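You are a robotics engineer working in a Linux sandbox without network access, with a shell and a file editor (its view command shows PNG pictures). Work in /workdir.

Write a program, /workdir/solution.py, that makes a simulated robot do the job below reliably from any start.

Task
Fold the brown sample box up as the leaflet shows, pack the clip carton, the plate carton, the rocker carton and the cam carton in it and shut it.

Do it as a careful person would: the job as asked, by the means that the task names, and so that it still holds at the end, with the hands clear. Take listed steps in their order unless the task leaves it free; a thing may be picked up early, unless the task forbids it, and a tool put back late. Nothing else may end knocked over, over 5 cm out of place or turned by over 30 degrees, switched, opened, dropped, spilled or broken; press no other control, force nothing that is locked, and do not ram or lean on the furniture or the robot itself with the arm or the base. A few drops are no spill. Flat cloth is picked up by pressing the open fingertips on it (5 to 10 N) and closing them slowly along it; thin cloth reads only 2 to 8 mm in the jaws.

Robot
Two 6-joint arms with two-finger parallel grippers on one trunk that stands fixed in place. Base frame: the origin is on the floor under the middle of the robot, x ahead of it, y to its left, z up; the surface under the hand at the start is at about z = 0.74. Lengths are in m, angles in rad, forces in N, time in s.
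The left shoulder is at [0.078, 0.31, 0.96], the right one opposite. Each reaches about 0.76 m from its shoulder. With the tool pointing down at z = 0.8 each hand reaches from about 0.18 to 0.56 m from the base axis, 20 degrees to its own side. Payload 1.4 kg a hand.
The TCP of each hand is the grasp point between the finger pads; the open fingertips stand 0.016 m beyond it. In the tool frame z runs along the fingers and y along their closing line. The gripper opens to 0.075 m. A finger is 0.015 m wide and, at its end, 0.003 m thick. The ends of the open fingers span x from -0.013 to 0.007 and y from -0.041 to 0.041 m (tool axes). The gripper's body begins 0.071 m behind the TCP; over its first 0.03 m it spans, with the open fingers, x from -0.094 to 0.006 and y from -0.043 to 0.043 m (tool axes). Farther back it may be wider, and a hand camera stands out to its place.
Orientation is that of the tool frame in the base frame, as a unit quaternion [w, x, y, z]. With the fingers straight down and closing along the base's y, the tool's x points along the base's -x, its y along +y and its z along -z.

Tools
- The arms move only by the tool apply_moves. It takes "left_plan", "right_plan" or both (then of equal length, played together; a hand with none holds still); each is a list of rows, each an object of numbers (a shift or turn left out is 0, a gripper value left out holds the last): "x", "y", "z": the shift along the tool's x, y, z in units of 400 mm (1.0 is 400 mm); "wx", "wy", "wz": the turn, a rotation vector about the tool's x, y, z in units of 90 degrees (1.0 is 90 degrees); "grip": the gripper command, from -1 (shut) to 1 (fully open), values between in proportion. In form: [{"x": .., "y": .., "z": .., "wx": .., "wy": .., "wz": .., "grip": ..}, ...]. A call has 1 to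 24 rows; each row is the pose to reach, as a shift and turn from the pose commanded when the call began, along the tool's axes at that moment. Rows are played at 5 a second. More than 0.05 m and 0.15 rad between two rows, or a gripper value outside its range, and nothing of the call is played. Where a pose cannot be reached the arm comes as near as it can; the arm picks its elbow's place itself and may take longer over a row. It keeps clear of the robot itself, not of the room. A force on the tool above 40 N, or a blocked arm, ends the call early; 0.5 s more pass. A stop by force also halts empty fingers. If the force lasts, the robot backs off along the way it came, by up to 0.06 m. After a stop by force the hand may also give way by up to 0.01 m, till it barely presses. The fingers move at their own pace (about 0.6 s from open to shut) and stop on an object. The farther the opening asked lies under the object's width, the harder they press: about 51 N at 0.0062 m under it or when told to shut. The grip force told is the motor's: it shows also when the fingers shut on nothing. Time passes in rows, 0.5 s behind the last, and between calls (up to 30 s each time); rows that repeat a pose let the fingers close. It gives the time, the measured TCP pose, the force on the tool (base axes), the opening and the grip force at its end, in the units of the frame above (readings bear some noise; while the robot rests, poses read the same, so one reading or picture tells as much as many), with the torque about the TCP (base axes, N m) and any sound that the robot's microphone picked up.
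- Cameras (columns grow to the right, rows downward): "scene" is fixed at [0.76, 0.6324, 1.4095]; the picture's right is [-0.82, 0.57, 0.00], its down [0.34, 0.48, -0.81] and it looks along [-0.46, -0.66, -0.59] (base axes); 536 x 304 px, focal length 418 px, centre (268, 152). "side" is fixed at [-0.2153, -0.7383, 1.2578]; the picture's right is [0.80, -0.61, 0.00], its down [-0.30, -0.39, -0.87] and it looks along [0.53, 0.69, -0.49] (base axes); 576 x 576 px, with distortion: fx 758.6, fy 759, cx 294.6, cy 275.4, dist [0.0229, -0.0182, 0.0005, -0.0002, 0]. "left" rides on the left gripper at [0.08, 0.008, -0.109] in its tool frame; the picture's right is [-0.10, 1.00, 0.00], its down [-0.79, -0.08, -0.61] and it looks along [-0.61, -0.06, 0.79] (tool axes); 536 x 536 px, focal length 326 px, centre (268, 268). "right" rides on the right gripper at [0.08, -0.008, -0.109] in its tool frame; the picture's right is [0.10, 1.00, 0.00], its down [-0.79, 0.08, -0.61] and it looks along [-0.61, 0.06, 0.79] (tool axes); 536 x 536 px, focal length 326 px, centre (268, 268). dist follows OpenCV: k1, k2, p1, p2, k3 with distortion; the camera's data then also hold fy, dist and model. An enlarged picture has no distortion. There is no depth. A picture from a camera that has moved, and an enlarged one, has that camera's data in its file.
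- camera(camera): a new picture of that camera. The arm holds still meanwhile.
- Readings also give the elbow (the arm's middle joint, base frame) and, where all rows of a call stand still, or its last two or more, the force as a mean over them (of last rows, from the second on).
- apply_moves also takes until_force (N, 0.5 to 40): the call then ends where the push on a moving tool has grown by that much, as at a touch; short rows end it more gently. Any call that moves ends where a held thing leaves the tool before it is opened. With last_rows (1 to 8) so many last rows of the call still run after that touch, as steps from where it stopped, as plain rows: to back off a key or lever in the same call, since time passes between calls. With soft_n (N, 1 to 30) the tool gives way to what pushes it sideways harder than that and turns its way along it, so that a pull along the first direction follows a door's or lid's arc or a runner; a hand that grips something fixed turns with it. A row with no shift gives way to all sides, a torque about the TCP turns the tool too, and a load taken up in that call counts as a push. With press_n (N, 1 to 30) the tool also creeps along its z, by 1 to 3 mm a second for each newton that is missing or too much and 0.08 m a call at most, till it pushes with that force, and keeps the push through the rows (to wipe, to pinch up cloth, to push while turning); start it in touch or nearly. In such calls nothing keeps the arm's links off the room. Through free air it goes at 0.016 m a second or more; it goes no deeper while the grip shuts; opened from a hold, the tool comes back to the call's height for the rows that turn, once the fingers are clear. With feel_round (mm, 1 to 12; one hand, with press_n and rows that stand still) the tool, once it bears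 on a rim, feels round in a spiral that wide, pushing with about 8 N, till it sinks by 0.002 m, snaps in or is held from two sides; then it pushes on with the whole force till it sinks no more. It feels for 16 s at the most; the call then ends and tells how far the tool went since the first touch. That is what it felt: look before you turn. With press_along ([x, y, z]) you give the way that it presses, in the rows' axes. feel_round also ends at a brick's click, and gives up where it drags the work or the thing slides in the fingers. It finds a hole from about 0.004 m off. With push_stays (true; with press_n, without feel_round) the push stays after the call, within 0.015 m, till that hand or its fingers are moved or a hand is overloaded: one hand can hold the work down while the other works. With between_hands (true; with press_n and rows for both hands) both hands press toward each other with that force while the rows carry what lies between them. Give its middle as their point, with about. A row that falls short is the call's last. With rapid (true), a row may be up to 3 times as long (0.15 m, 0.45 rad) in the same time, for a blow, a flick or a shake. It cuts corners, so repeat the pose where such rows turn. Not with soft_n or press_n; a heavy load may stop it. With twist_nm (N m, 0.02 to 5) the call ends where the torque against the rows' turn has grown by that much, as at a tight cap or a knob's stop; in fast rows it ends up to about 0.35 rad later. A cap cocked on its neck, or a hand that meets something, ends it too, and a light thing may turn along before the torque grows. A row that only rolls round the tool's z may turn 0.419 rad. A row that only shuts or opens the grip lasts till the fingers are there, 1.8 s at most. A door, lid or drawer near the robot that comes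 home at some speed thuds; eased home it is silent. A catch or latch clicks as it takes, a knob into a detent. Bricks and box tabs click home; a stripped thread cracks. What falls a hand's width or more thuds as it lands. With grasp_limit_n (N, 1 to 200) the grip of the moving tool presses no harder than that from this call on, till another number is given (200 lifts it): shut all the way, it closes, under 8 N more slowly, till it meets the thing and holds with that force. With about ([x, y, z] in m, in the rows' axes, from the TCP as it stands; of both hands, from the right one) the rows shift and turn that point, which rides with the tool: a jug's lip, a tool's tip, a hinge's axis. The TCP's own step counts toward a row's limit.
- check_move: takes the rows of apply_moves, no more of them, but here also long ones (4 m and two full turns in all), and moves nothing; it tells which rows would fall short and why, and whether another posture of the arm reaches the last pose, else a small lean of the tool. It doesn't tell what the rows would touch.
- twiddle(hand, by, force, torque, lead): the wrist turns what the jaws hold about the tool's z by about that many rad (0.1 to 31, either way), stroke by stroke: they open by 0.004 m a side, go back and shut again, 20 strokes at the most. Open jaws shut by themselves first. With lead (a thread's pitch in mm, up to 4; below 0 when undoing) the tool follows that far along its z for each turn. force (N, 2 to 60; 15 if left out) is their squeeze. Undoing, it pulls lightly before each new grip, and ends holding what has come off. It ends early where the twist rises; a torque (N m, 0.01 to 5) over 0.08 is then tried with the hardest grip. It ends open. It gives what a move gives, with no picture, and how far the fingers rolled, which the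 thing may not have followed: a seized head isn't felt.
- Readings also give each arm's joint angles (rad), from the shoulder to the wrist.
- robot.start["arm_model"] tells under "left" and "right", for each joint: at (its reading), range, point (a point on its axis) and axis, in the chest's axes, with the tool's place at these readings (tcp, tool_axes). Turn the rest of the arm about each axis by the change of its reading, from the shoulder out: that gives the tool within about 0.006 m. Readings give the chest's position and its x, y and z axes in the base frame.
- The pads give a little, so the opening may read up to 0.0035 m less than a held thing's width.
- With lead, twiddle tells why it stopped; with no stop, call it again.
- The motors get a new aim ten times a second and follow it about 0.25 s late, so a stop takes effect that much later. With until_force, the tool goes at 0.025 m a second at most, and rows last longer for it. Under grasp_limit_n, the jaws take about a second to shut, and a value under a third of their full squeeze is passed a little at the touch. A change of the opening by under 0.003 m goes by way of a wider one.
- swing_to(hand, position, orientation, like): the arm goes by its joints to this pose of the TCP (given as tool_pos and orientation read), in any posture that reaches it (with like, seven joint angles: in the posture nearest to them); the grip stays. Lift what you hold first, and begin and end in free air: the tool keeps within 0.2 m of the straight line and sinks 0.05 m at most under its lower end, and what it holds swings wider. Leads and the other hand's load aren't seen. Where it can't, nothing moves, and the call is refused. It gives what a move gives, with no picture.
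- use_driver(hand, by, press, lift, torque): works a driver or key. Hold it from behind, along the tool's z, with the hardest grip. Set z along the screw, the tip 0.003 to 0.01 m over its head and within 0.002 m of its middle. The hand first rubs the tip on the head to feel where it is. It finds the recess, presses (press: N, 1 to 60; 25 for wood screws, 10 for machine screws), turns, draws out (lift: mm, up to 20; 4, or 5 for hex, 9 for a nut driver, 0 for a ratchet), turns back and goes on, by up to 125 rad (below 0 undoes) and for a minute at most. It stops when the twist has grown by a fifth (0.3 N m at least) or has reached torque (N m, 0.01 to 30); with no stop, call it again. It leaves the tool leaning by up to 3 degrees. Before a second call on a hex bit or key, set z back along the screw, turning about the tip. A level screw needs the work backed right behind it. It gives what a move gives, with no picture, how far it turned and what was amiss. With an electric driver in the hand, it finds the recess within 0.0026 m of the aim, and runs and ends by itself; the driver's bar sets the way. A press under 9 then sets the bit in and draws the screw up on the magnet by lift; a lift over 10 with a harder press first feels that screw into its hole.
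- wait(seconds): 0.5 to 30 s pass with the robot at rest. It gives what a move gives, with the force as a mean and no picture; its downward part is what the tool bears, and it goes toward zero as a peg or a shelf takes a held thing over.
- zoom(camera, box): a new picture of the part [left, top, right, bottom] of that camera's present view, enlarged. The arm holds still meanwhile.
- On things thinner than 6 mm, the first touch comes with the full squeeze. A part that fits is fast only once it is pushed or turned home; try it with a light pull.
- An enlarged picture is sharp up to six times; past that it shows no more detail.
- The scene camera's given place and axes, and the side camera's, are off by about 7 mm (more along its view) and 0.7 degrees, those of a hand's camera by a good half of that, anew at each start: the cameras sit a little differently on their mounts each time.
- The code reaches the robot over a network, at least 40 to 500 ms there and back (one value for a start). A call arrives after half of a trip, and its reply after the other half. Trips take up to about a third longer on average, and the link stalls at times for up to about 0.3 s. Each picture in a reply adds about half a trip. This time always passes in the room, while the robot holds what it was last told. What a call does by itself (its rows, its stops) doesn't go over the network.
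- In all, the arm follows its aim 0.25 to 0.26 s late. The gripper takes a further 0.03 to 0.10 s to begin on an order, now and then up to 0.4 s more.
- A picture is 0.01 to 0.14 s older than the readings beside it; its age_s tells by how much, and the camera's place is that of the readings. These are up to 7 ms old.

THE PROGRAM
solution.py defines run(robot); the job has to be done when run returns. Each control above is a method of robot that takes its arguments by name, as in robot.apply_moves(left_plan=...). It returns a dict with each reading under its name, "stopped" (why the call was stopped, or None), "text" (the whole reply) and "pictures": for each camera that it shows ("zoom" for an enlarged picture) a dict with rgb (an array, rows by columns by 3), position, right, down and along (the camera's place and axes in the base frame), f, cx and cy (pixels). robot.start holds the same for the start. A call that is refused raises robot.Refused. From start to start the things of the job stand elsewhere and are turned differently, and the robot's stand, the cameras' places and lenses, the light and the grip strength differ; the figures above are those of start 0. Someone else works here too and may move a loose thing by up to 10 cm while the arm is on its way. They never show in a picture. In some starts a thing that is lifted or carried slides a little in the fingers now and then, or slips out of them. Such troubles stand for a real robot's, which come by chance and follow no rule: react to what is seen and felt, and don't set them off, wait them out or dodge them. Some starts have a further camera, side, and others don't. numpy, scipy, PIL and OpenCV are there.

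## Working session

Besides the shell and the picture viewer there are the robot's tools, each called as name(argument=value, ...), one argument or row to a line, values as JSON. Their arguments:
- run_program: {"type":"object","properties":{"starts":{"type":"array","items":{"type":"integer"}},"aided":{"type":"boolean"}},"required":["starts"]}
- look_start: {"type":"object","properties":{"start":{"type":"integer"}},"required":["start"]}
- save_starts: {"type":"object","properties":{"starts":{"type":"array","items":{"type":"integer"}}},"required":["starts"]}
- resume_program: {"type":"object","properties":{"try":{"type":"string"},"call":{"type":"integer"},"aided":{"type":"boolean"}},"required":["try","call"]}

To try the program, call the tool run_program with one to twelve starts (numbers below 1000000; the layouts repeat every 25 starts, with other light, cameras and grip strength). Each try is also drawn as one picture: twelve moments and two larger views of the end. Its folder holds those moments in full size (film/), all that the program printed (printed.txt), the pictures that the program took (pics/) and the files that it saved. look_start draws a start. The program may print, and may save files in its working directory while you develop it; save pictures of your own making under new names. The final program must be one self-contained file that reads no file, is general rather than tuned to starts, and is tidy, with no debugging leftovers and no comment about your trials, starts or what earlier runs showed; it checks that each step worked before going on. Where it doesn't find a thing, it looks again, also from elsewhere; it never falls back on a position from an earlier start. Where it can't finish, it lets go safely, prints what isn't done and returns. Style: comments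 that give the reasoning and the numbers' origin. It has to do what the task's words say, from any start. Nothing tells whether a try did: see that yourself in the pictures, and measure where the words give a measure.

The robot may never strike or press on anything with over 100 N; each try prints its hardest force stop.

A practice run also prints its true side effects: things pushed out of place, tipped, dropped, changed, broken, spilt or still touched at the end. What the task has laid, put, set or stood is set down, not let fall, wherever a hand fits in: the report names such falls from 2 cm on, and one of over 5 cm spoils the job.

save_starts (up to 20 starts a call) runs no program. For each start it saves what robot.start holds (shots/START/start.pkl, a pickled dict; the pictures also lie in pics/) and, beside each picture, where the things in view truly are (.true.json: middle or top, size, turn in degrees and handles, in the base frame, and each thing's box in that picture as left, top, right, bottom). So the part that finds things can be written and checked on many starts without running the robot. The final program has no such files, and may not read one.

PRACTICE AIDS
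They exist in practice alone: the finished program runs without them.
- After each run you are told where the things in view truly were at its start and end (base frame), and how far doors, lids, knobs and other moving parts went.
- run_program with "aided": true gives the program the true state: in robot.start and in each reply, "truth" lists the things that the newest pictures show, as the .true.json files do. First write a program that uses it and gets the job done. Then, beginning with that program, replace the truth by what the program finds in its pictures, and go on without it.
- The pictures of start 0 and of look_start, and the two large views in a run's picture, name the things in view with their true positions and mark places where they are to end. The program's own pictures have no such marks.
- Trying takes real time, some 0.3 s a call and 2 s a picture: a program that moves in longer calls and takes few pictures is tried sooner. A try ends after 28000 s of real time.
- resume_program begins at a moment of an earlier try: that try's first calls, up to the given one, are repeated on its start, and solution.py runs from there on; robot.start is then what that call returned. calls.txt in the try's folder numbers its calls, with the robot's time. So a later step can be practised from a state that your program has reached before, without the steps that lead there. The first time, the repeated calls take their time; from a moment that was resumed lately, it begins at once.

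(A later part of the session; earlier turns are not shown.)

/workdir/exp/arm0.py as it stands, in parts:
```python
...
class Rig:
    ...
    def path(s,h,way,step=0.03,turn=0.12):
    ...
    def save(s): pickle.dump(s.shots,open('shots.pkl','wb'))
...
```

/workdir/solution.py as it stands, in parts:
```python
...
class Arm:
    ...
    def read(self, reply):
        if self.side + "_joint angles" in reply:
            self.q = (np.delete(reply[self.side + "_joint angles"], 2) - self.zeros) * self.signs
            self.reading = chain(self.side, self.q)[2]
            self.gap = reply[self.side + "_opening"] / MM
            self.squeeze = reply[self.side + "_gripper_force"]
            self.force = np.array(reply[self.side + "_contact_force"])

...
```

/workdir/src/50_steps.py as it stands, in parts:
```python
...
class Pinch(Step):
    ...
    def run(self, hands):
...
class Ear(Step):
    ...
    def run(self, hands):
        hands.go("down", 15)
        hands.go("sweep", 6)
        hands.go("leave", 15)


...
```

View /workdir/runs/106_start344/film.png

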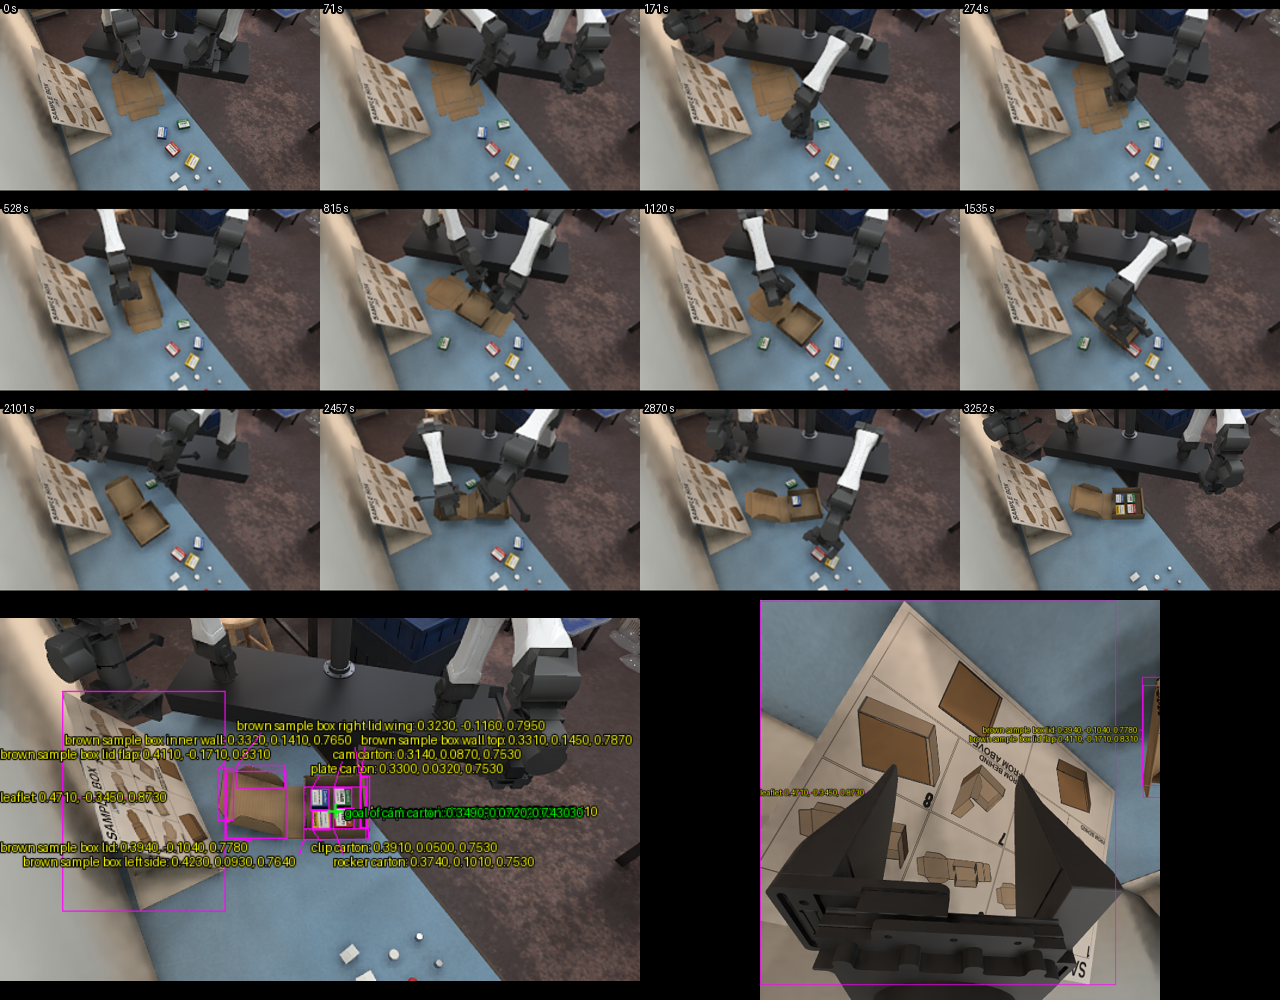

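View /workdir/v/ends.png

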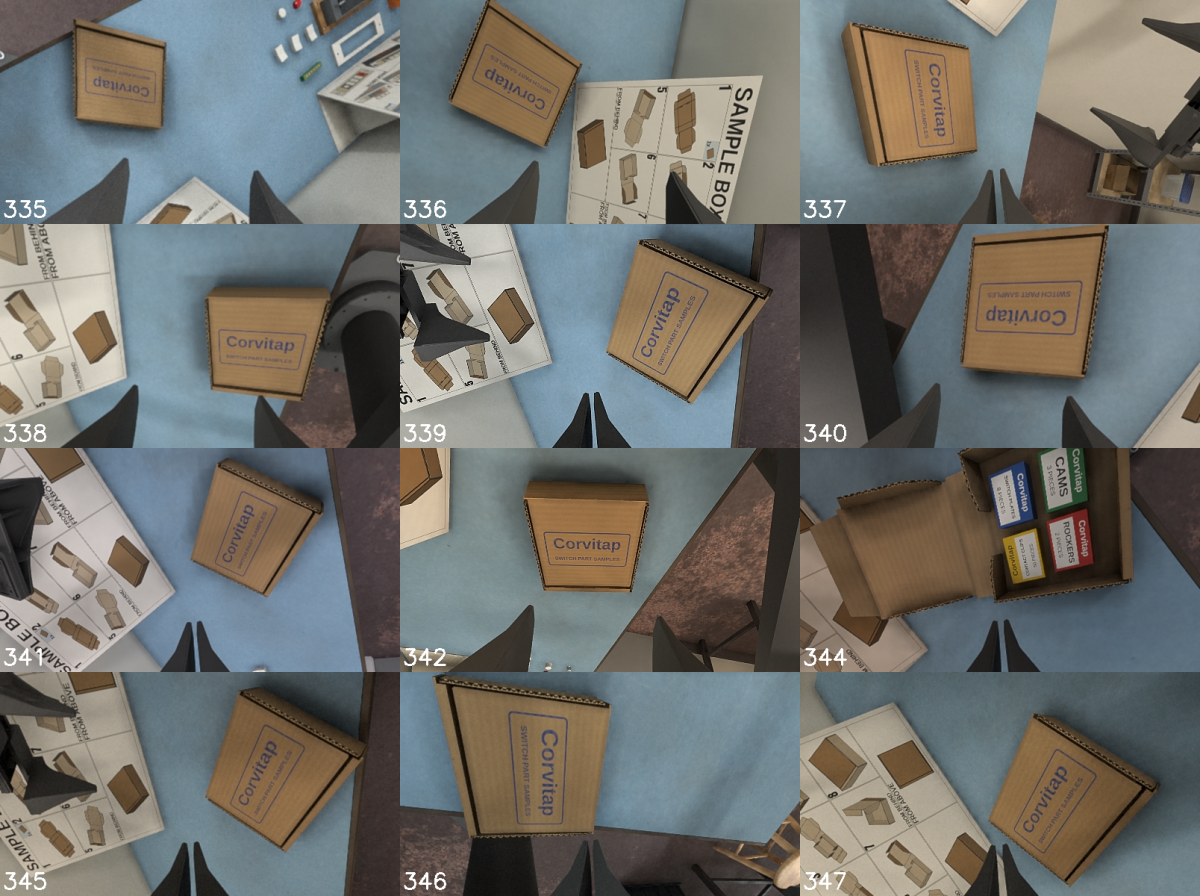

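```bash
cd /workdir && ls runs/106_start344/film && wc -l src/*.py && grep -n "out of reach wherever" -n src/*.py && grep -n "blocked" runs/106_start344/calls.txt | head; head -5 runs/106_start344/calls.txt; wc -l runs/106_start344/calls.txt
```

```text
00_0s.png
01_71s.png
02_171s.png
03_274s.png
04_528s.png
05_815s.png
06_1120s.png
07_1535s.png
08_2101s.png
09_2457s.png
10_2870s.png
11_3252s.png
   123 src/00_head.py
   112 src/10_kin.py
   135 src/20_box.py
   209 src/30_rig.py
   207 src/40_plan.py
   676 src/50_steps.py
   377 src/60_sight.py
   153 src/62_track.py
   255 src/65_scene.py
   511 src/70_job.py
  2758 total
src/70_job.py:255:            raise Setback(f"the {steps[0].name} is out of reach wherever the box lies")
1 1.5 s apply_moves
2 3.5 s swing_to
3 5.0 s wait
4 5.5 s camera
5 7.4 s apply_moves
1648 runs/106_start344/calls.txt
```

```bash
cd /workdir && ls runs/106_start336/pics | tail -70 | tr '\n' ' '; echo; ls runs/106_start338/pics | tail -70 | tr '\n' ' '; echo; ls runs/106_start336/film runs/106_start338/film; awk '$2>1380 && $2<1720' runs/106_start344/calls.txt | tr '\n' ';' | cut -c1-4500; ls runs/106_start344/pics | grep png | sed -n 120,200p | tr '\n' ' '
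```

```text
768_left.json 768_left.png 772_left.json 772_left.png 787_right.json 787_right.png 791_left.json 791_left.png 798_right.json 798_right.png 806_right.json 806_right.png 813_right.json 813_right.png 816_right.json 816_right.png 821_left.json 821_left.png 825_left.json 825_left.png 834_left.json 834_left.png 842_right.json 842_right.png 845_right.json 845_right.png 849_left.json 849_left.png 853_left.json 853_left.png 856_left.json 856_left.png 864_left.json 864_left.png 872_right.json 872_right.png 875_right.json 875_right.png 878_left.json 878_left.png 882_left.json 882_left.png 895_left.json 895_left.png 899_right.json 899_right.png 907_right.json 907_right.png 914_right.json 914_right.png 917_right.json 917_right.png 921_left.json 921_left.png 925_right.json 925_right.png 928_right.json 928_right.png 931_right.json 931_right.png 934_right.json 934_right.png 939_left.json 939_left.png 964_right.json 964_right.png 968_left.json 968_left.png 971_right.json 971_right.png 
838_right.json 838_right.png 841_left.json 841_left.png 846_right.json 846_right.png 856_right.json 856_right.png 859_right.json 859_right.png 862_right.json 862_right.png 865_right.json 865_right.png 870_left.json 870_left.png 877_left.json 877_left.png 885_right.json 885_right.png 888_right.json 888_right.png 891_left.json 891_left.png 896_right.json 896_right.png 904_right.json 904_right.png 911_right.json 911_right.png 914_right.json 914_right.png 917_left.json 917_left.png 921_left.json 921_left.png 928_left.json 928_left.png 936_right.json 936_right.png 939_right.json 939_right.png 942_left.json 942_left.png 946_right.json 946_right.png 949_right.json 949_right.png 952_right.json 952_right.png 955_right.json 955_right.png 960_right.json 960_right.png 967_right.json 967_right.png 970_right.json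 970_right.png 973_left.json 973_left.png 977_right.json 977_right.png 980_right.json 980_right.png 983_right.json 983_right.png 986_right.json 986_right.png 990_left.json 990_left.png 
runs/106_start336/film:
00_0s.png
01_44s.png
02_79s.png
03_162s.png
04_228s.png
05_355s.png
06_486s.png
07_706s.png
08_827s.png
09_1022s.png
10_1194s.png
11_1460s.png

runs/106_start338/film:
00_0s.png
01_44s.png
02_95s.png
03_161s.png
04_256s.png
05_399s.png
06_622s.png
07_809s.png
08_995s.png
09_1166s.png
10_1438s.png
11_1751s.png
686 1382.2 s apply_moves;687 1384.5 s apply_moves;688 1387.1 s apply_moves;689 1389.0 s apply_moves;690 1390.9 s swing_to;691 1392.1 s swing_to;692 1393.5 s wait;693 1393.9 s camera;694 1395.8 s swing_to;695 1397.8 s swing_to;696 1399.3 s wait;697 1399.8 s camera;698 1404.4 s swing_to;699 1405.8 s wait;700 1406.3 s camera;701 1408.1 s apply_moves;702 1412.5 s apply_moves;703 1414.0 s apply_moves;704 1416.3 s apply_moves;705 1421.4 s apply_moves;706 1424.0 s apply_moves;707 1425.9 s apply_moves;708 1427.8 s swing_to;709 1429.4 s swing_to;710 1430.8 s wait;711 1431.3 s camera;712 1433.2 s swing_to;713 1435.0 s swing_to;714 1436.5 s wait;715 1437.0 s camera;716 1457.1 s swing_to;717 1458.9 s swing_to;718 1460.3 s apply_moves;719 1461.8 s wait;720 1462.3 s camera;721 1463.9 s apply_moves;722 1465.9 s apply_moves;723 1467.3 s apply_moves;724 1468.5 s apply_moves;725 1470.9 s apply_moves;726 1472.8 s swing_to;727 1474.3 s wait;728 1474.8 s camera;729 1477.2 s swing_to;730 1478.6 s wait;731 1479.1 s camera;732 1481.1 s swing_to;733 1482.9 s swing_to;734 1484.3 s wait;735 1484.8 s camera;736 1489.3 s swing_to;737 1490.9 s apply_moves;738 1492.7 s swing_to;739 1494.2 s wait;740 1494.6 s camera;741 1496.1 s apply_moves;742 1498.1 s apply_moves;743 1499.5 s apply_moves;744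 1500.9 s apply_moves;745 1503.2 s apply_moves;746 1505.1 s swing_to;747 1506.6 s wait;748 1507.1 s camera;749 1509.4 s swing_to;750 1510.8 s wait;751 1511.3 s camera;752 1513.1 s swing_to;753 1514.9 s swing_to;754 1516.4 s wait;755 1516.9 s camera;756 1520.7 s swing_to;757 1522.7 s apply_moves;758 1524.5 s swing_to;759 1525.9 s wait;760 1526.3 s camera;761 1527.9 s apply_moves;762 1529.9 s apply_moves;763 1531.2 s apply_moves;764 1532.6 s apply_moves;765 1534.9 s apply_moves;766 1537.0 s swing_to;767 1538.4 s wait;768 1538.8 s camera;769 1541.3 s swing_to;770 1542.7 s wait;771 1543.2 s camera;772 1545.2 s swing_to;773 1546.9 s swing_to;774 1548.4 s wait;775 1548.9 s camera;776 1554.0 s apply_moves;777 1556.1 s swing_to;778 1557.5 s wait;779 1558.0 s camera;780 1559.7 s apply_moves;781 1561.6 s apply_moves;782 1564.8 s apply_moves;783 1566.9 s apply_moves;784 1568.5 s swing_to;785 1570.2 s swing_to;786 1572.0 s apply_moves;787 1573.9 s apply_moves;788 1575.6 s apply_moves;789 1577.6 s apply_moves;790 1579.5 s swing_to;791 1581.0 s wait;792 1581.4 s camera;793 1585.2 s swing_to;794 1586.8 s swing_to;795 1588.3 s wait;796 1588.7 s camera;797 1590.3 s apply_moves;798 1592.3 s apply_moves;799 1624.0 s apply_moves;800 1626.0 s apply_moves;801 1628.4 s swing_to;802 1630.9 s apply_moves;803 1633.4 s apply_moves;804 1635.7 s swing_to;805 1639.0 s apply_moves;806 1640.2 s apply_moves;807 1641.4 s apply_moves;808 1657.7 s apply_moves;809 1660.5 s apply_moves;810 1662.0 s swing_to;811 1663.4 s wait;812 1663.9 s camera;813 1666.0 s swing_to;814 1667.5 s wait;815 1667.9 s camera;816 1669.8 s swing_to;817 1671.8 s swing_to;818 1673.2 s wait;819 1673.7 s camera;820 1676.1 s swing_to;821 1677.5 s wait;822 1678.0 s camera;823 1681.6 s swing_to;824 1683.0 s wait;825 1683.5 s camera;826 1687.9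 s swing_to;827 1689.3 s swing_to;828 1690.7 s wait;829 1691.2 s camera;830 1700.2 s swing_to;831 1701.6 s apply_moves;832 1703.0 s wait;833 1703.4 s camera;834 1705.0 s apply_moves;835 1706.2 s apply_moves;836 1708.1 s apply_moves;837 1709.9 s swing_to;838 1711.5 s swing_to;839 1712.9 s wait;840 1713.4 s camera;841 1715.3 s swing_to;842 1717.1 s swing_to;843 1718.6 s wait;844 1719.0 s camera;
1364_left.png 1373_right.png 1376_left.png 1379_right.png 1383_left.png 1388_right.png 1396_right.png 1399_left.png 1402_right.png 1406_left.png 1410_left.png 1418_left.png 1425_left.png 1428_left.png 1431_right.png 1435_right.png 1443_right.png 1446_left.png 1449_right.png 1453_left.png 1456_left.png 1460_left.png 1469_right.png 1472_left.png 1475_right.png 1479_left.png 1482_left.png 1486_right.png 148_left.png 1494_right.png 1497_left.png 1500_right.png 1504_left.png 1507_left.png 1511_left.png 1518_left.png 1525_left.png 1528_left.png 152_right.png 1531_right.png 1536_left.png 1545_right.png 1548_left.png 1551_right.png 1555_left.png 1558_left.png 1561_left.png 1564_left.png 1573_right.png 1576_left.png 1579_right.png 157_right.png 1583_left.png 1586_left.png 1589_right.png 1593_left.png 1598_right.png 1606_right.png 1614_left.png 1617_left.png 1620_right.png 1624_left.png 1629_left.png 1636_left.png 1643_left.png 1646_left.png 1649_right.png 1653_left.png 1656_left.png 1660_right.png 1664_left.png 1667_left.png 1671_left.png 168_left.png 1695_right.png 1698_left.png 1702_left.png 1705_left.png 1708_left.png 1712_right.png 1715_right.png 
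```

View /workdir/runs/106_start344/film/07_1535s.png

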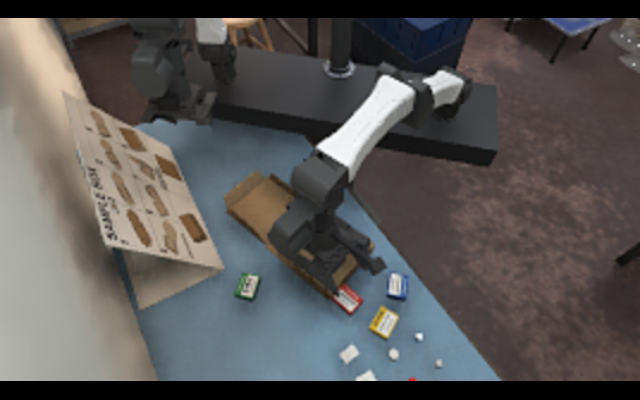

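```bash
cd /workdir && cat > /tmp/m.py <<'E'
import glob,os,re,sys
from PIL import Image,ImageDraw
def sheet(run,lo,hi,n,out,cols=6,sz=220):
    fs=sorted([(int(os.path.basename(f).split('_')[0]),f) for f in glob.glob(f'runs/{run}/pics/*.png')])
    fs=[x for x in fs if lo<=x[0]<=hi]
    if len(fs)>n: fs=[fs[round(i*(len(fs)-1)/(n-1))] for i in range(n)]
    im=Image.new('RGB',(cols*sz,((len(fs)+cols-1)//cols)*sz))
    for i,(k,f) in enumerate(fs):
        t=Image.open(f).convert('RGB').resize((sz,sz)); ImageDraw.Draw(t).text((3,3),run[-3:]+' '+os.path.basename(f),fill=(255,255,0))
        im.paste(t,((i%cols)*sz,(i//cols)*sz))
    if out: im.save(out)
    return im
sheet('106_start344',740,1080,30,'v/f344.png')
a=sheet('106_start336',800,935,12,None); b=sheet('106_start338',820,955,12,None)
im=Image.new('RGB',(a.width,a.height+b.height)); im.paste(a,(0,0)); im.paste(b,(0,a.height)); im.save('v/packed_336_338.png')
E
python3 /tmp/m.py
```

```text
(no output)
```

View /workdir/v/f344.png

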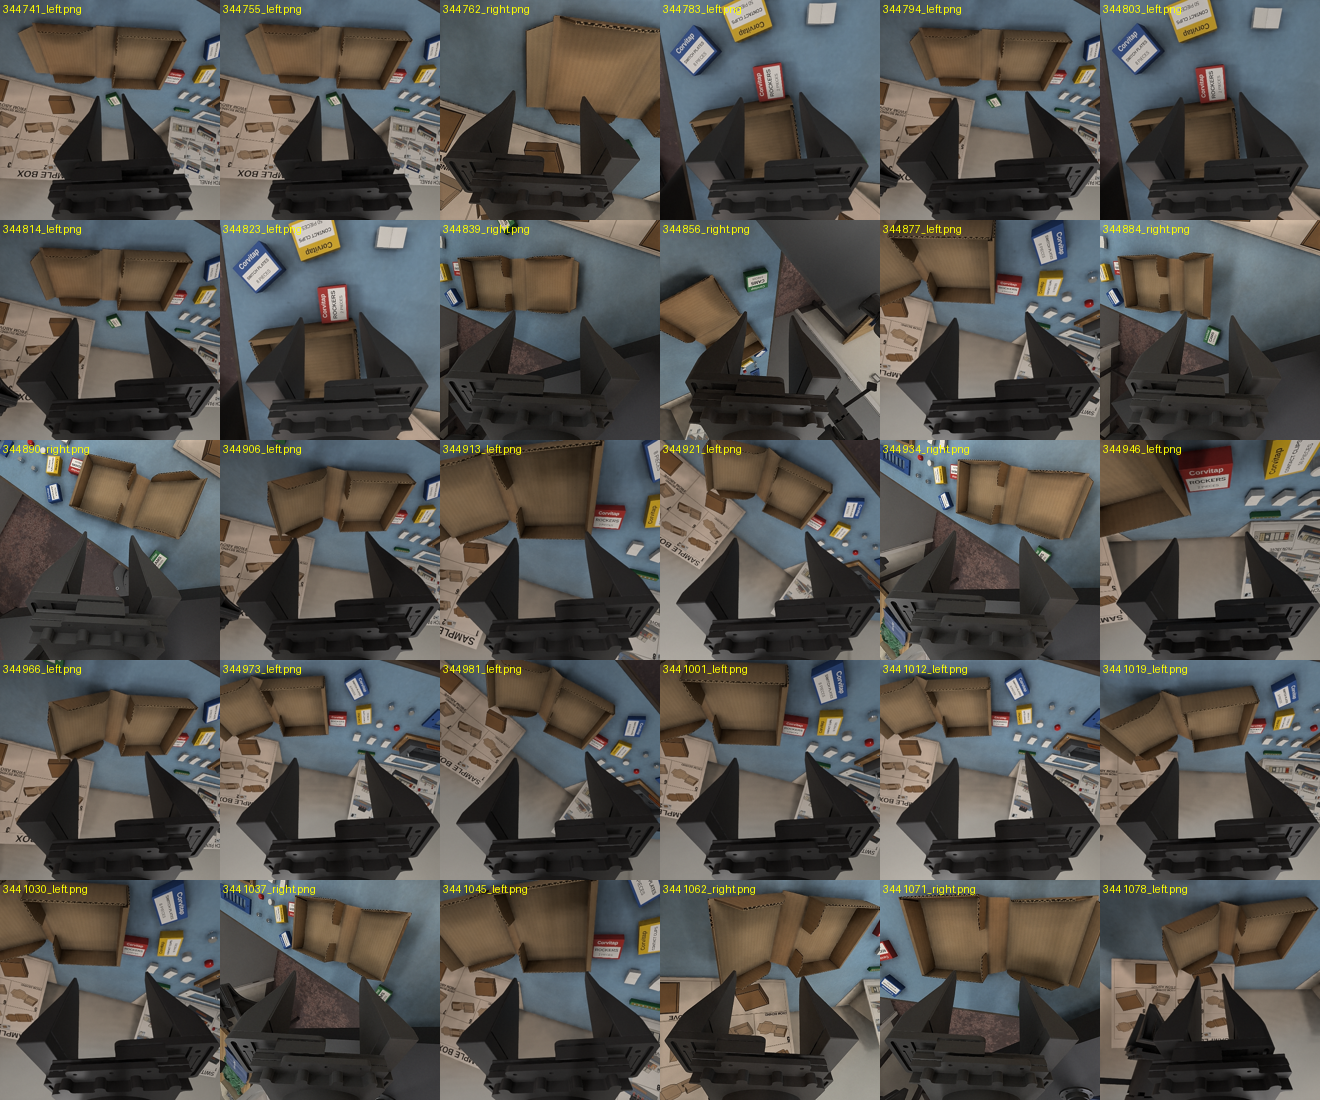

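View /workdir/v/packed_336_338.png

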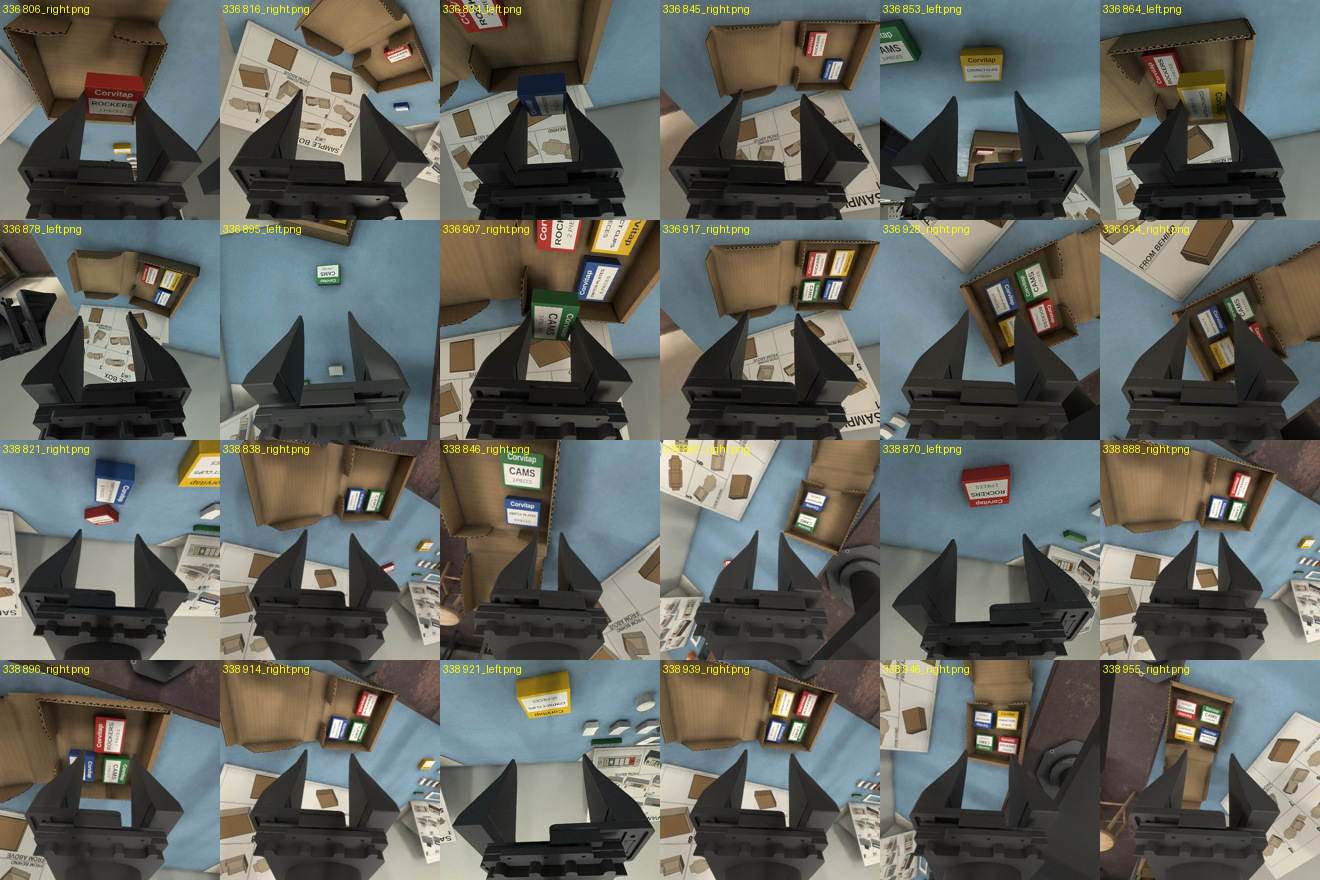

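```bash
cd /workdir && sed -n 150,511p src/70_job.py
```

```text
        lead = wind_up(side, arm.q, -np.clip(force - arm.force[2], 0, 14) * Z, arm.reading[:3, 3])
        with contextlib.suppress(Setback):
            self.rig.play({side: [(chain(side, joints_for(side, arm.command) + lead)[2], arm.grip)] * 2}, 7)

    def let_up(self):
        keys = {side: [raised(down, 0), *[above._replace(T=down.T)] * 4, above]
                for side, way in self.pressing.items() for (above,), (down,) in [way.phases.values()]}
        self.pressing = {}
        if keys:
            self.rig.go(self.frame, keys, 15)

    def dismiss(self, *phases):
        """The helping hand lets go and gets out of the way of these phases."""
        self.let_up()
        self.mover.make_room(self.helper, self.sweep(self.side, self.plan.way, *phases))

    def drag(self):
        self.put_down(self.side, self.plan.way)
        self.take_along({side: way.phases["down"][0] for side, way in self.pressing.items()})
        self.let_up()

    def take_along(self, downs):
        """Keep to these keys while their frame makes the step's move.

        The soft arms trail by centimetres, so they are led by the friction to expect and then by what is still missing.
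        """
        def reached(side):
            return apply(inv(self.frame) @ self.rig.arms[side].pose, downs[side].at)

        def along(side, part):
            k = downs[side]
            pull = -self.FRICTION * k.force[2] * unit(goals[side] - starts[side])
            return k._replace(T=pose(p=leads[side]) @ blend(np.eye(4), move, part) @ k.T, force=k.force + pull)

        move, starts = self.step.moves[-1], {side: reached(side) for side in downs}
        goals, leads = {side: apply(move, start) for side, start in starts.items()}, dict.fromkeys(downs, np.zeros(3))
        for parts in (np.linspace(0, 1, 5), [1], [1], [1]):
            self.rig.go(self.frame, {side: [along(side, part) for part in parts] for side in downs}, 8)
            missing = {side: (goals[side] - reached(side)) * (1, 1, 0) for side in downs}
            slipped_off = reached(self.side)[2] < starts[self.side][2] - 0.012
            if slipped_off or not 0.003 < max(map(np.linalg.norm, missing.values())) < 0.05:
                break
            leads = {side: leads[side] + missing[side] for side in downs}
        self.frame = self.frame @ pose(p=-np.mean(list(missing.values()), 0)) @ move
        self.rig.go(self.frame, {side: [k] for side, k in downs.items()}, 10)


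# ---------------------------------------------------------------- where to put things

def effort(box, place):
    """How far it is from one place of the box to another, with a turn counted as the way of the blank's ends."""
    return np.dot(apart(box, place), (1, 0.2))


class Layout:
    """Finds places on the table for the box and the cartons."""

    BOX_PLACES = np.array([on_table(*place) for place in itertools.product(
        np.arange(0.26, 0.61, 0.02), np.arange(-0.3, 0.25, 0.03), range(-70, 31, 10))])[::2]
    CARTON_SPOTS = np.array([(x, y, TABLE) for x in np.arange(0.24, 0.68, 0.015) for y in np.arange(-0.5, 0.5, 0.015)])

    def __init__(self, planner):
        self.planner, self.scene = planner, planner.scene
        self.barred = []  # places that the box would not go to, or had to leave
        self.failures = []  # the names of the steps that have failed since the last one that was done

    def is_stuck(self, name):
        """Whether the jaws keep failing on a carton, so that it has to be got at in another way."""
        return self.failures.count(name) >= 3

    def free_places(self):
        """The places at which the box would lie on the table and clear of all that is to stay as it is."""
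        def placed(points):
            return points @ np.swapaxes(boxes[:, :3, :3], 1, 2) + boxes[:, None, :3, 3]

        boxes = np.array([box for box in self.BOX_PLACES if all(effort(box, place) > 0.025 for place in self.barred)])
        ground, rim = self.scene.ground, placed(rim_points(np.eye(4), self.scene.folds)[::4])
        to_robot = np.minimum(block_distance(rim, *BEAM), np.hypot(rim[..., 0], rim[..., 1]) - COLUMN_RADIUS)
        clear = np.minimum(ground.distance(rim), to_robot).min(1) > 0.008
        return boxes[clear & (ground.on_table(placed(np.outer((0.06, 0, -0.13), Y))) > (0.03, 0.05, 0.02)).all(1)]

    def place_for(self, steps):
        """A place for the box at which the first of these steps can be done, and as many as may be after it."""
        def merit(place, room_of):
            total, ease = 0, 1
            for step in steps:
                ease = min(ease, np.interp(room_of(step, place), (0, ROOM_NEEDED, 2 * ROOM_NEEDED, ROOM_WANTED), (0, 0.08, 0.8, 1)))
                total += ease
                if ease < 0.1:
                    break
            return total / (1 + effort(self.scene.box, place))

        def alone(step, place):
            rated = [self.planner.rate(step.choice, side, step, place, [step.folds], step.keeps_off) for side in SIDES]
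            return max([-1, *rated[0].room, *rated[1].room])

        # Planning the helping hand is slow, so it is left for the places that the working hand likes.
        steps = steps[:1] + list({step.name: step for step in steps[1:]}.values())
        places = self.free_places()
        hopes, merits = np.array([merit(place, alone) for place in places]), np.zeros(len(places))
        for i in np.argsort(-hopes):
            if hopes[i] <= 1.1 * merits.max() or np.count_nonzero(merits > 0.7) > 20:
                break
            merits[i] = merit(places[i], lambda step, place: self.planner.plan(step, place).room)
        if not merits.any():
            raise Setback(f"the {steps[0].name} is out of reach wherever the box lies")
        return places[merits.argmax()]

    def planned(self, steps):
        """Those of some steps that can be done, with their plans; the tight ones last."""
        tight = []
        for step in steps:
            plan = self.planner.plan(step, self.scene.box)
            if plan.room > ROOM_NEEDED:
                yield step, plan
            elif plan.room > 0:
                tight.append((step, plan))
        yield from tight

    def slides_toward(self, goal):
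        """Slides with their plans that take the box to a goal, or only a part of the way."""
        folds, move = self.scene.folds, inv(self.scene.box) @ goal
        kinds = [Shift] * bool(max(folds["left side"], folds["right side"]) > Shift.STANDING) + [Slide] * (not is_locked(folds))
        return self.planned(kind(folds, blend(np.eye(4), move, part)) for kind in kinds for part in (1, 0.7, 0.5, 0.35, 0.2))

    def zone(self, step, plan, box):
        """Centres and radii of balls that fill the space which a step takes up just above the table."""
        parts = [(plan.side, plan.way)] + [(OTHER[plan.side], way) for way in plan.helps]
        keys = [(side, stacked([k for _, k in outline_of(way)])) for side, way in parts]
        centres = np.vstack([balls(side, joints_for(side, box @ move @ k.T), k.gap) for side, k in keys for move in step.moves])
        centres, radii = centres.reshape(-1, 3), np.tile(RADII, len(centres))
        if step.name == "box":
            rim = np.vstack([rim_points(box @ blend(*step.moves, part), step.folds)[::3] for part in np.linspace(0.25, 1, 4)])
            centres, radii = np.vstack([centres, rim]), np.r_[radii, np.full(len(rim), 0.008)]
        low = centres[:, 2] - radii < TABLE + 0.03
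        return centres[low], radii[low]

    def moves_of(self, name, merit_of):
        """Steps with their plans that take a carton to free spots on the table, the best spots first."""
        scene, spots = self.scene, self.CARTON_SPOTS
        source, others = scene.cartons[name], [(9, 9, 9)] + [T[:3, 3] for other, T in scene.cartons.items() if other != name]
        here, to_box = inv(scene.box) @ source, distance_to(footprint(scene.panels))

        def grip_room(carton):
            return self.planner.plan(Carry(scene.folds, name, carton, carton), scene.box).room

        def room(points):
            return np.minimum.reduce([scene.ground.on_table(points), scene.ground.clearance(points),
                                      sample(to_box, cells_of(points)), cdist(points, others).min(1) - 0.035])

        def reach(points):
            return np.min([np.linalg.norm((points - base)[..., :2], axis=-1) for base in ARM_BASE.values()], 0)

        def some(spots):
            return spots[:30:3] + spots[30::1 + len(spots) // 30]

        def drags():
            """Straight ways to where the carton can be gripped, or at least toward an arm's easy reach of 0.48 m."""
            in_line = [spot for spot in spots if math.dist(start, spot) > 0.03 and room(np.linspace(start, spot, 12)[3:]).min() > 0.025]
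            for spot in some(sorted(in_line, key=lambda spot: math.dist(start, spot) + 3 * max(reach(spot), 0.48))):
                drag = Drag(scene.folds, name, here, apply(inv(scene.box), spot), scene.box)
                if max(reach(spot), 0.48) < reach(start) - 0.03 or grip_room(drag.target) > 2 * ROOM_NEEDED:
                    yield drag

        start, spots = source[:3, 3], spots[room(spots) > 0.045]
        if stands_on_edge(source):
            fallen = start + np.outer((-0.021, 0.041), source[:3, 2])  # half its width beyond its bottom face or its top one
            return self.planned([Topple(scene.folds, name, here, inv(scene.box) @ on_table(*fallen[room(fallen).argmax(), :2], 0))])
        awkward = np.maximum(abs(reach(spots) - 0.35) - 0.1, 0) + 0.1 * np.linalg.norm(spots - start, axis=1)
        merits = merit_of(spots) + np.minimum(room(spots), 0.07) - awkward
        spots = [spots[i] for i in np.argsort(-merits) if np.isfinite(merits[i])]
        targets = (inv(scene.box) @ on_table(*spot[:2], yaw) for spot in some(spots) for yaw in (0, -45, 45))
        carries = (Carry(scene.folds, name, here, target) for target in targets if grip_room(target) > 2 * ROOM_NEEDED)
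        return self.planned(itertools.chain(() if self.is_stuck(name) or grip_room(here) < 0 else carries, drags()))

    def cleared(self, step, plan):
        """A step with its plan, or first a move for a carton that is in its way; None if there is no room for that."""
        def merit_of(spots):
            room = (cdist(spots[:, :2], centres[:, :2]) - radii).min(1)
            return np.where(room > 0.04, np.minimum(room, 0.12), -np.inf)

        centres, radii = self.zone(step, plan, self.scene.box)
        blocking = [name for name, carton in self.scene.cartons.items()
                    if name not in self.scene.packed and carton_distance(centres, radii, carton).min(initial=1) < 0.003]
        return next((move for name in blocking for move in self.moves_of(name, merit_of)), None) if blocking else (step, plan)

    def box_move(self, suits):
        """The first move toward a near place for the box that suits."""
        places = sorted(self.free_places(), key=lambda place: effort(self.scene.box, place))[10::8]
        return next(filter(None, (self.cleared(*slide) for place in filter(suits, places) for slide in self.slides_toward(place))), None)

    def away_from(self, names, by):
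        """The first move toward a place at which the box is this much farther from some cartons."""
        def distance(place):
            return cdist(rim_points(place, self.scene.folds), [self.scene.cartons[name][:3, 3] for name in names]).min()

        return self.box_move(lambda place: distance(place) > distance(self.scene.box) + by) if names else None

    def tidying(self, name):
        """A move for a packed carton that is in the way of the lid or of the cartons to come, if there is one."""
        folds, carton, slot = self.scene.folds, self.scene.packed[name], self.scene.slots[name]
        corners = apply(carton, CARTON_CORNERS) / MM
        steps = [Nudge(folds, name, carton, wall) for wall, most in PACKING_SPACE.items() if (corners @ PANELS[wall].out).max() > most]
        astray = abs(wrap(place_of(carton)[2], 180)) > 15 or (abs(carton - slot)[:2, 3] > SLOT_PLAY).any()
        if astray and (steps or len(self.scene.packed) < len(SLOTS)) or corners[:, 2].max() > WALL:
            steps.append(Carry(folds, name, carton, slot))
        if stands_on_edge(carton):
            steps.insert(0, Topple(folds, name, carton, slot))
        return next(self.planned(steps), None)

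    def packing(self):
        """The next move toward having all the cartons in the box."""
        scene, slots = self.scene, self.scene.free_slots

        def stowing(name, source, box=scene.box):
            steps = [Carry(scene.folds, name, inv(box) @ source, slot) for slot in slots]
            return min(((step, self.planner.plan(step, box)) for step in steps), key=lambda move: move[1].cost)

        def nearness(spots):
            return -np.linalg.norm(spots - scene.box[:3, 3], axis=-1) / 2

        loose = sorted(scene.unpacked, key=lambda name: -nearness(scene.cartons[name][:3, 3]))
        if not loose:
            raise Setback("not found: " + ", ".join(scene.missing))
        for least in (ROOM_NEEDED, 0):
            for name in loose:
                step, plan = stowing(name, scene.cartons[name])
                if plan.room > least and not self.is_stuck(name):
                    return step, plan
            for name in loose:
                for step, plan in itertools.islice(self.moves_of(name, nearness), 25):
                    if not isinstance(step, Carry) or stowing(name, scene.box @ step.target)[1].room > 2 * ROOM_NEEDED:
                        return step, plan
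        # Else the box is moved to where the carton can be put in, or at last out of the way that it has to be drawn along.
        for least in (2 * ROOM_NEEDED, ROOM_NEEDED / 2):
            if move := self.box_move(lambda place: stowing(loose[0], scene.cartons[loose[0]], place)[1].room > least):
                return move
        if move := self.away_from(loose[:1], 0.08):
            return move
        raise Setback("out of reach: " + ", ".join(loose))


# ---------------------------------------------------------------- the job

class Job:
    MOST_STEPS, MOST_SETBACKS = 130, 6  # about 55 steps are usual

    def __init__(self, robot):
        self.mover = Mover(robot)
        self.scene, self.planner = self.mover.scene, self.mover.planner
        self.eyes, self.layout = Eyes(self.mover), Layout(self.planner)
        self.place, self.slack, self.tidied, self.has_bearings = None, dict(FLAT), [], False

    def options(self, steps):
        """Ways to get on with the first of these steps: on the spot, or after sliding the box."""
        here = self.planner.plan(steps[0], self.scene.box)
        if here.room > ROOM_NEEDED:
            yield steps[0], here
        if self.place is None or self.planner.plan(steps[0], self.place).room < ROOM_NEEDED:
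            self.place = self.layout.place_for(steps)
        if effort(self.scene.box, self.place) > 0.01 or here.room < 0:
            yield from self.layout.slides_toward(self.place)
        if here.room > 0:
            yield steps[0], here

    def choose(self, steps):
        if isinstance(steps[0], Shut):
            for name in self.scene.packed:
                if self.tidied.count(name) < 3 and (move := self.layout.tidying(name)):
                    self.tidied.append(name)
                    return move
            for name in self.scene.missing:
                self.eyes.search_for(name)
            if len(self.scene.packed) < len(CARTON_COLOURS):
                return self.layout.packing()
        for step, plan in self.options(steps):
            if move := self.layout.cleared(step, plan):
                return move
        # A carton that is in the way may lie too close to the box for the fingers to get round it.
        if move := self.layout.away_from(self.scene.unpacked, 0.03):
            self.bar(self.scene.box)
            return move
        raise Setback(f"there is no room to work on the {steps[0].name}")

    def bar(self, place):
        self.layout.barred.append(place)
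        self.place = None

    def attempt(self, step, plan):
        """Do a step, and see what has come of it."""
        scene, before, hands, done = self.scene, self.scene.box, Hands(self.mover, self.eyes, step, plan), False
        self.layout.failures.append(step.name)
        try:
            if not hands.perform():
                return
            done, self.layout.failures = True, []
        except Setback as setback:
            print(f"Setback at the {step.name}: {setback}")
            self.mover.let_go(plan.side if hands.begun else None)
        guesses = []
        if step.name in scene.cartons:
            places = [scene.cartons[step.name], scene.box @ step.target]
            scene.cartons[step.name] = places[done]
            self.eyes.look_at_carton(step.name, places[not done], blend(*places, 0.5))
        elif hands.begun:
            guesses.append(numbers_of(scene.box, scene.folds))
            scene.folds.update(step.result)
            scene.move_box(scene.box @ step.moves[-1])
            if step.sprung:
                # Until a look tells better, the arms keep clear of where the card would have sprung to.
                guesses.append(numbers_of(scene.box, scene.folds))
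                scene.folds.update(step.sprung)
        if step.name in PANELS and not self.eyes.alarmed:
            self.slack[step.name] = min(self.slack[step.name] + 1.5 * step.final, 9)
        if not self.eyes.alarmed and (not done or isinstance(step, (Ear, Roll, Shut))):
            self.planner.tried.append((step.name, plan.side, plan.way.style))
        if step.name not in CARTON_COLOURS or step.name in scene.packed or not done:
            self.eyes.look_at_box(guesses, list(step.result) if hands.begun else [])
        if step.name not in CARTON_COLOURS or len(scene.packed) == len(SLOTS) or not done:
            self.eyes.look_inside()
        if step.name not in PANELS:
            # The noise of a look must not reopen a fold that has passed.
            scene.folds.update({name: angle for name, angle in step.folds.items() if abs(angle - scene.folds[name]) < 3})
        if step.name == "box" and done and effort(before, scene.box) < effort(*step.moves) / 4:
            self.bar(before @ step.moves[-1])

    def work(self):
        self.layout.failures = []
        if self.has_bearings:
            self.eyes.look_at_box([], loose(self.scene.folds))
            for name in self.scene.unpacked:
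                self.eyes.look_at_carton(name)
        else:
            self.eyes.get_bearings()
            self.has_bearings = True
        for _ in range(self.MOST_STEPS):
            if steps := agenda(self.scene.folds, self.slack):
                self.attempt(*self.choose(steps))

    def finish(self):
        """Take the hands away, and tell what is left undone."""
        self.mover.let_go()
        for side in SIDES:
            with contextlib.suppress(Setback):
                self.mover.swing(side, self.planner.rests(side)[4])
        left = [f"the {name} is not packed" for name in CARTON_COLOURS if name not in self.scene.packed]
        left += dict.fromkeys(f"the {step.name} is not folded home" for step in agenda(self.scene.folds, self.slack))
        print("Not done: " + "; ".join(left) if left else "The box is folded, packed and shut.")


def run(robot):
    job = Job(robot)
    try:
        for _ in range(Job.MOST_SETBACKS):
            try:
                job.work()
                break
            except Setback as setback:
                print(f"Setback: {setback}")
                job.mover.let_go()
    finally:
        job.finish()
```

```bash
cd /workdir && grep -n "^class \|^def " src/50_steps.py && awk '/^class Shut|^class Close|^class Lid/,0' src/50_steps.py | head -150; python3 -c "import ast;ast.parse(open('solution.py').read());print('parses')"; grep -nE "open\(|pickle|imwrite|\.save\(|truth" solution.py
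```

```text
3:def stays(bent):
8:def jaw_axes(out, sense, tilt, lean):
15:class Step:
30:class Pinch(Step):
116:def holds(ear):
128:class Ear(Step):
175:class Roll(Step):
306:def lid_point(back, lid, along, inward=0.0):
313:class LiftLid(Step):
350:class Shut(Step):
467:class Carry(Step):
531:class Nudge(Step):
564:class Topple(Step):
585:class Drag(Step):
606:class Slide(Step):
622:class Shift(Step):
647:def next_fold(folds, slack):
673:def agenda(folds, slack):
class Shut(Step):
    """Stand the back wall up and lay the lid over, its wings inside the sides and its flap inside the inner wall.

    The flap stands out too far to go in by itself. So while the rear fingertip takes the lid down, the front one
    pushes the flap back, and no farther than need be: only its spring against the inner wall keeps the lid shut.
    """

    sprung = {"back wall": 52, "lid": 54, "lid flap": 45}
    HALF_SHUT = {"back wall": 90, "lid": 54}

    def __init__(self, folds):
        self.back, self.lid, self.flap = folds["back wall"], folds["lid"], folds["lid flap"]
        self.along, self.push = 109, 3.0  # mm from the lid's crease to the rear fingertip, and N on the flap
        # From the flap's crease to the front fingertip, which slides up a flat flap; the rest goes in ahead of it.
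        self.reach = 22 + 0.6 * np.clip(56 - self.flap, 0, 15)
        # The light box would slide and tip, so the other hand holds it down: first by a side's top edge, with
        # the fingertips' long side across it so that they can't miss it, and then by an end of the front wall.
        styles = itertools.product((-25, 0, 25), (0, 180), (25, 34, 43, 55), (-HALF_BASE, HALF_BASE), (35, 50))
        rim = [pressing(facing(turn + flip, lean, turn + 90), lowest_corner(facing(flip, lean, 90), 4), (x, y, WALL + 1.5), 13, y * 1e-4)
               for turn, flip, lean, x, y in styles]
        ends = []
        for end, camera_side, lean, aside in itertools.product((-1, 1), range(0, 360, 15), (20, 32, 42, 54), (0, 30, 60, 90)):
            R = facing(camera_side, lean, 90 - end * aside)
            toward_flap = ((lowest_corner(R, 4) - finger_points(R, 4, 15)) @ R[0] * end).max()
            ends.append(pressing(R, lowest_corner(R, 4), (end * 67, HALF_BASE - 6, WALL + 3), 20, toward_flap * 1e-3 + abs(R[2, 0]) * 0.01))
        shapes = [{**folds, **self.HALF_SHUT}]
        helps = [Help(Choice(rim), ("above", "down", "raise", "wings"), shapes, BEHIND_FINGERS),
                 Help(Choice(ends), ("lower", "catch", "curl", "tuck", "enter"), shapes, BEHIND_FINGERS)]
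        result = {"lid": 90, "back wall": 90, "lid flap": 85}
        super().__init__("lid", {**folds, **result}, result, self.ways((1, -1), (5, 20, 30), (-40, -20)), helps)

    def way(self, sense, lean, under):
        def cage(back, lid, push, depth=25, off=2, gap=60):
            """The lid's end with its flap loosely between the jaws, its edge on the rear finger's pad."""
            total = back + lid
            R = jaw_axes(-Y, sense, np.clip(total - 105, under, 0), lean)
            return key(R, (0, sense * (gap / 2 - off), TIP - depth), (0, *lid_point(back, lid, LID)), gap,
                       force=push * (Y * sin(total) + Z * cos(total)))

        def on_top(lid, press, pull=0, tilt=0, gap=FULL_GAP, along=self.along):
            """The rear fingertip on the lid. Under a pull the back wall leans until the wings meet the ears."""
            leaning = 6 * (pull > 0)
            return key(jaw_axes(-Y, sense, tilt, lean), (7, sense * gap / 2, TIP), (0, *lid_point(90 - leaning, lid + leaning, along, -2)),
                       gap, force=-press * Z - pull * Y)

        def roof(lid, flap, press=1.8, pull=0, along=self.along):
            """The front fingertip on the flap, too."""
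            ahead = LID - along + self.reach * cos(flap) + 2 * sin(flap)
            inward = 2 + self.reach * sin(flap) - 2 * cos(flap)
            return on_top(lid, press, pull, math.atan2(inward, ahead) / DEG + lid - 90, math.hypot(ahead, inward), along)

        def behind(back, push, off=0):
            """The shut fingers on the lid, close to its crease."""
            return key(jaw_axes(-Y, sense, -45, lean), (7, 0, TIP), (0, *lid_point(back, self.lid, 12, -4 - off)), 4,
                       force=push * (Y * sin(back + 25) + Z * cos(back + 25)))

        # The wings only get past the back ears while the back wall is pushed quite upright.
        if self.lid < 25:
            above = raised(cage(self.back, self.lid, 0, -45, 15, FULL_GAP), 25)
            down = [cage(self.back, self.lid, 0, depth, 15, FULL_GAP) for depth in (-25, 25)]
            raising = [cage(angle, self.lid, 1.3) for angle in np.linspace(self.back, 90, 9)]
            raising += [cage(90, 10, 1.8), cage(90, 18, 1.8, gap=66), on_top(24, 1, -1.8, along=114)]
            wings = [on_top(lid, 2.4 * sin(lid), -0.8 - 1.4 * cos(lid)) for lid in (30, 38, 46, 54, 60)]
        else:
            # A lid that has sprung open again is bent already. Pushed at its end, it would come down too early.
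            above, down = raised(behind(self.back, 0, 35), 45), [behind(self.back, 0, 12)]
            raising = [behind(angle, push) for angle, push in np.linspace((self.back, 1), (90, 3.5), 6)]
            wings = [on_top(60, press, -0.9 * press, -40, gap, along)
                     for press, gap, along in np.linspace((3.5, 4, 25), (2, FULL_GAP, 109), 6)]
        slid = self.along - 8  # the rear tip slides back as the flap gives
        return Way({
            "above": [above],
            "down": down,
            "raise": raising,
            "wings": wings,
            "lower": [on_top(66, 2, -0.5, -15)],
            "catch": [roof(66, flap) for flap in np.linspace(self.flap - 15, 72, 4)],
            "curl": [roof(66, 94, 2.5, self.push, slid)] * 3,
            "tuck": [roof(lid, 94, 3.3, self.push, slid) for lid in (70, 75, 80, 80, 80)],
            "enter": [roof(81, 86, 3.5, 0.5, slid), on_top(83, 3.5, 0.1, 5, 59, slid), on_top(84, 3.5, 0.1, -8, 68, slid)],
            # The front tip lands on the wall's top, which keeps the lid from being pushed in too deep.
            "home": [on_top(90, 5, 0, -2, 56, slid)] * 5,
            "leave": [on_top(90, 0, 0, -2, 56, slid), raised(on_top(90, 0, along=70), 90), raised(on_top(90, 0, along=30), 160)],
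        }, lean * 2e-4 + (under + 40) * 3e-4)

    def run(self, hands):
        hands.expect_at("down", 22, helping=True)
        hands.go("down", 15)
        hands.go("raise", 15)
        hands.go("wings", 6, grasp_limit_n=15)
        hands.expect_at("wings", 18 if self.lid < 25 else 25)
        self.along += hands.miss("wings") @ (0, sin(60), cos(60))
        hands.revise()
        hands.go("lower", 6)
        hands.mover.scene.folds.update(self.HALF_SHUT)
        hands.press(1)
        hands.expect_at("down", 28, helping=True)
        hands.go("catch", 6)
        self.insist(hands, "curl", lambda ahead, high: ahead > 3)
        self.insist(hands, "tuck", lambda ahead, high: ahead > -4 and high > 5)
        hands.go("enter", 6)
        hands.dismiss("home", "leave")
        hands.go("home", 6)
        hands.go("leave")

    def insist(self, hands, phase, is_short):
        """Push ever harder on the flap for as long as the hand stops short."""
        for _ in range(5):
            hands.go(phase, 6)
            if not is_short(*hands.miss(phase)[1:]):
                break
            self.push += 1
            hands.revise()


# ---------------------------------------------------------------- moving things

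class Carry(Step):
    """Take a carton from one pose to another, both in the box frame."""

    def __init__(self, folds, name, source, target):
        self.source, self.target = source, target
        super().__init__(name, folds, {}, self.ways((0, 90, 180, 270), (0, 180), (-15, 0, 15, 30, 45)))

    def way(self, turn, flip, lean):
        width = CARTON[0 if turn % 180 else 1]

        def at(carton, yaw, gap, grip=None):
            return key(carton[:3, :3] @ facing(yaw, lean), (0, 0, TIP - 6), apply(carton, 11 * MM * Z) / MM, gap, grip)

        take, put = at(self.source, turn, width, 0), at(self.target, turn + flip, width, 0)
        wide, loose = at(self.source, turn, width + (12 if lies_inside(self.source) else 20)), at(self.target, turn + flip, width + 7)
        return Way({
            "above": [raised(wide, 70)],
            "down": [wide],
            "grip": [take] * 3,
            "lift": [raised(take, 75)],
            "over": [raised(put, 75)],
            "near": [raised(put, 30)],
            "lower": [raised(put, 8), raised(put, -4)],
            "open": [loose],
            "leave": [raised(loose, 70)],
        }, abs(lean) * 2e-4 + (0.015 if turn % 180 else 0))

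    def run(self, hands):
        self.source = hands.carton
        hands.revise()
        hands.go("above")
        hands.go("down", 15)
        hands.expect_at("down", 11)
parses
```

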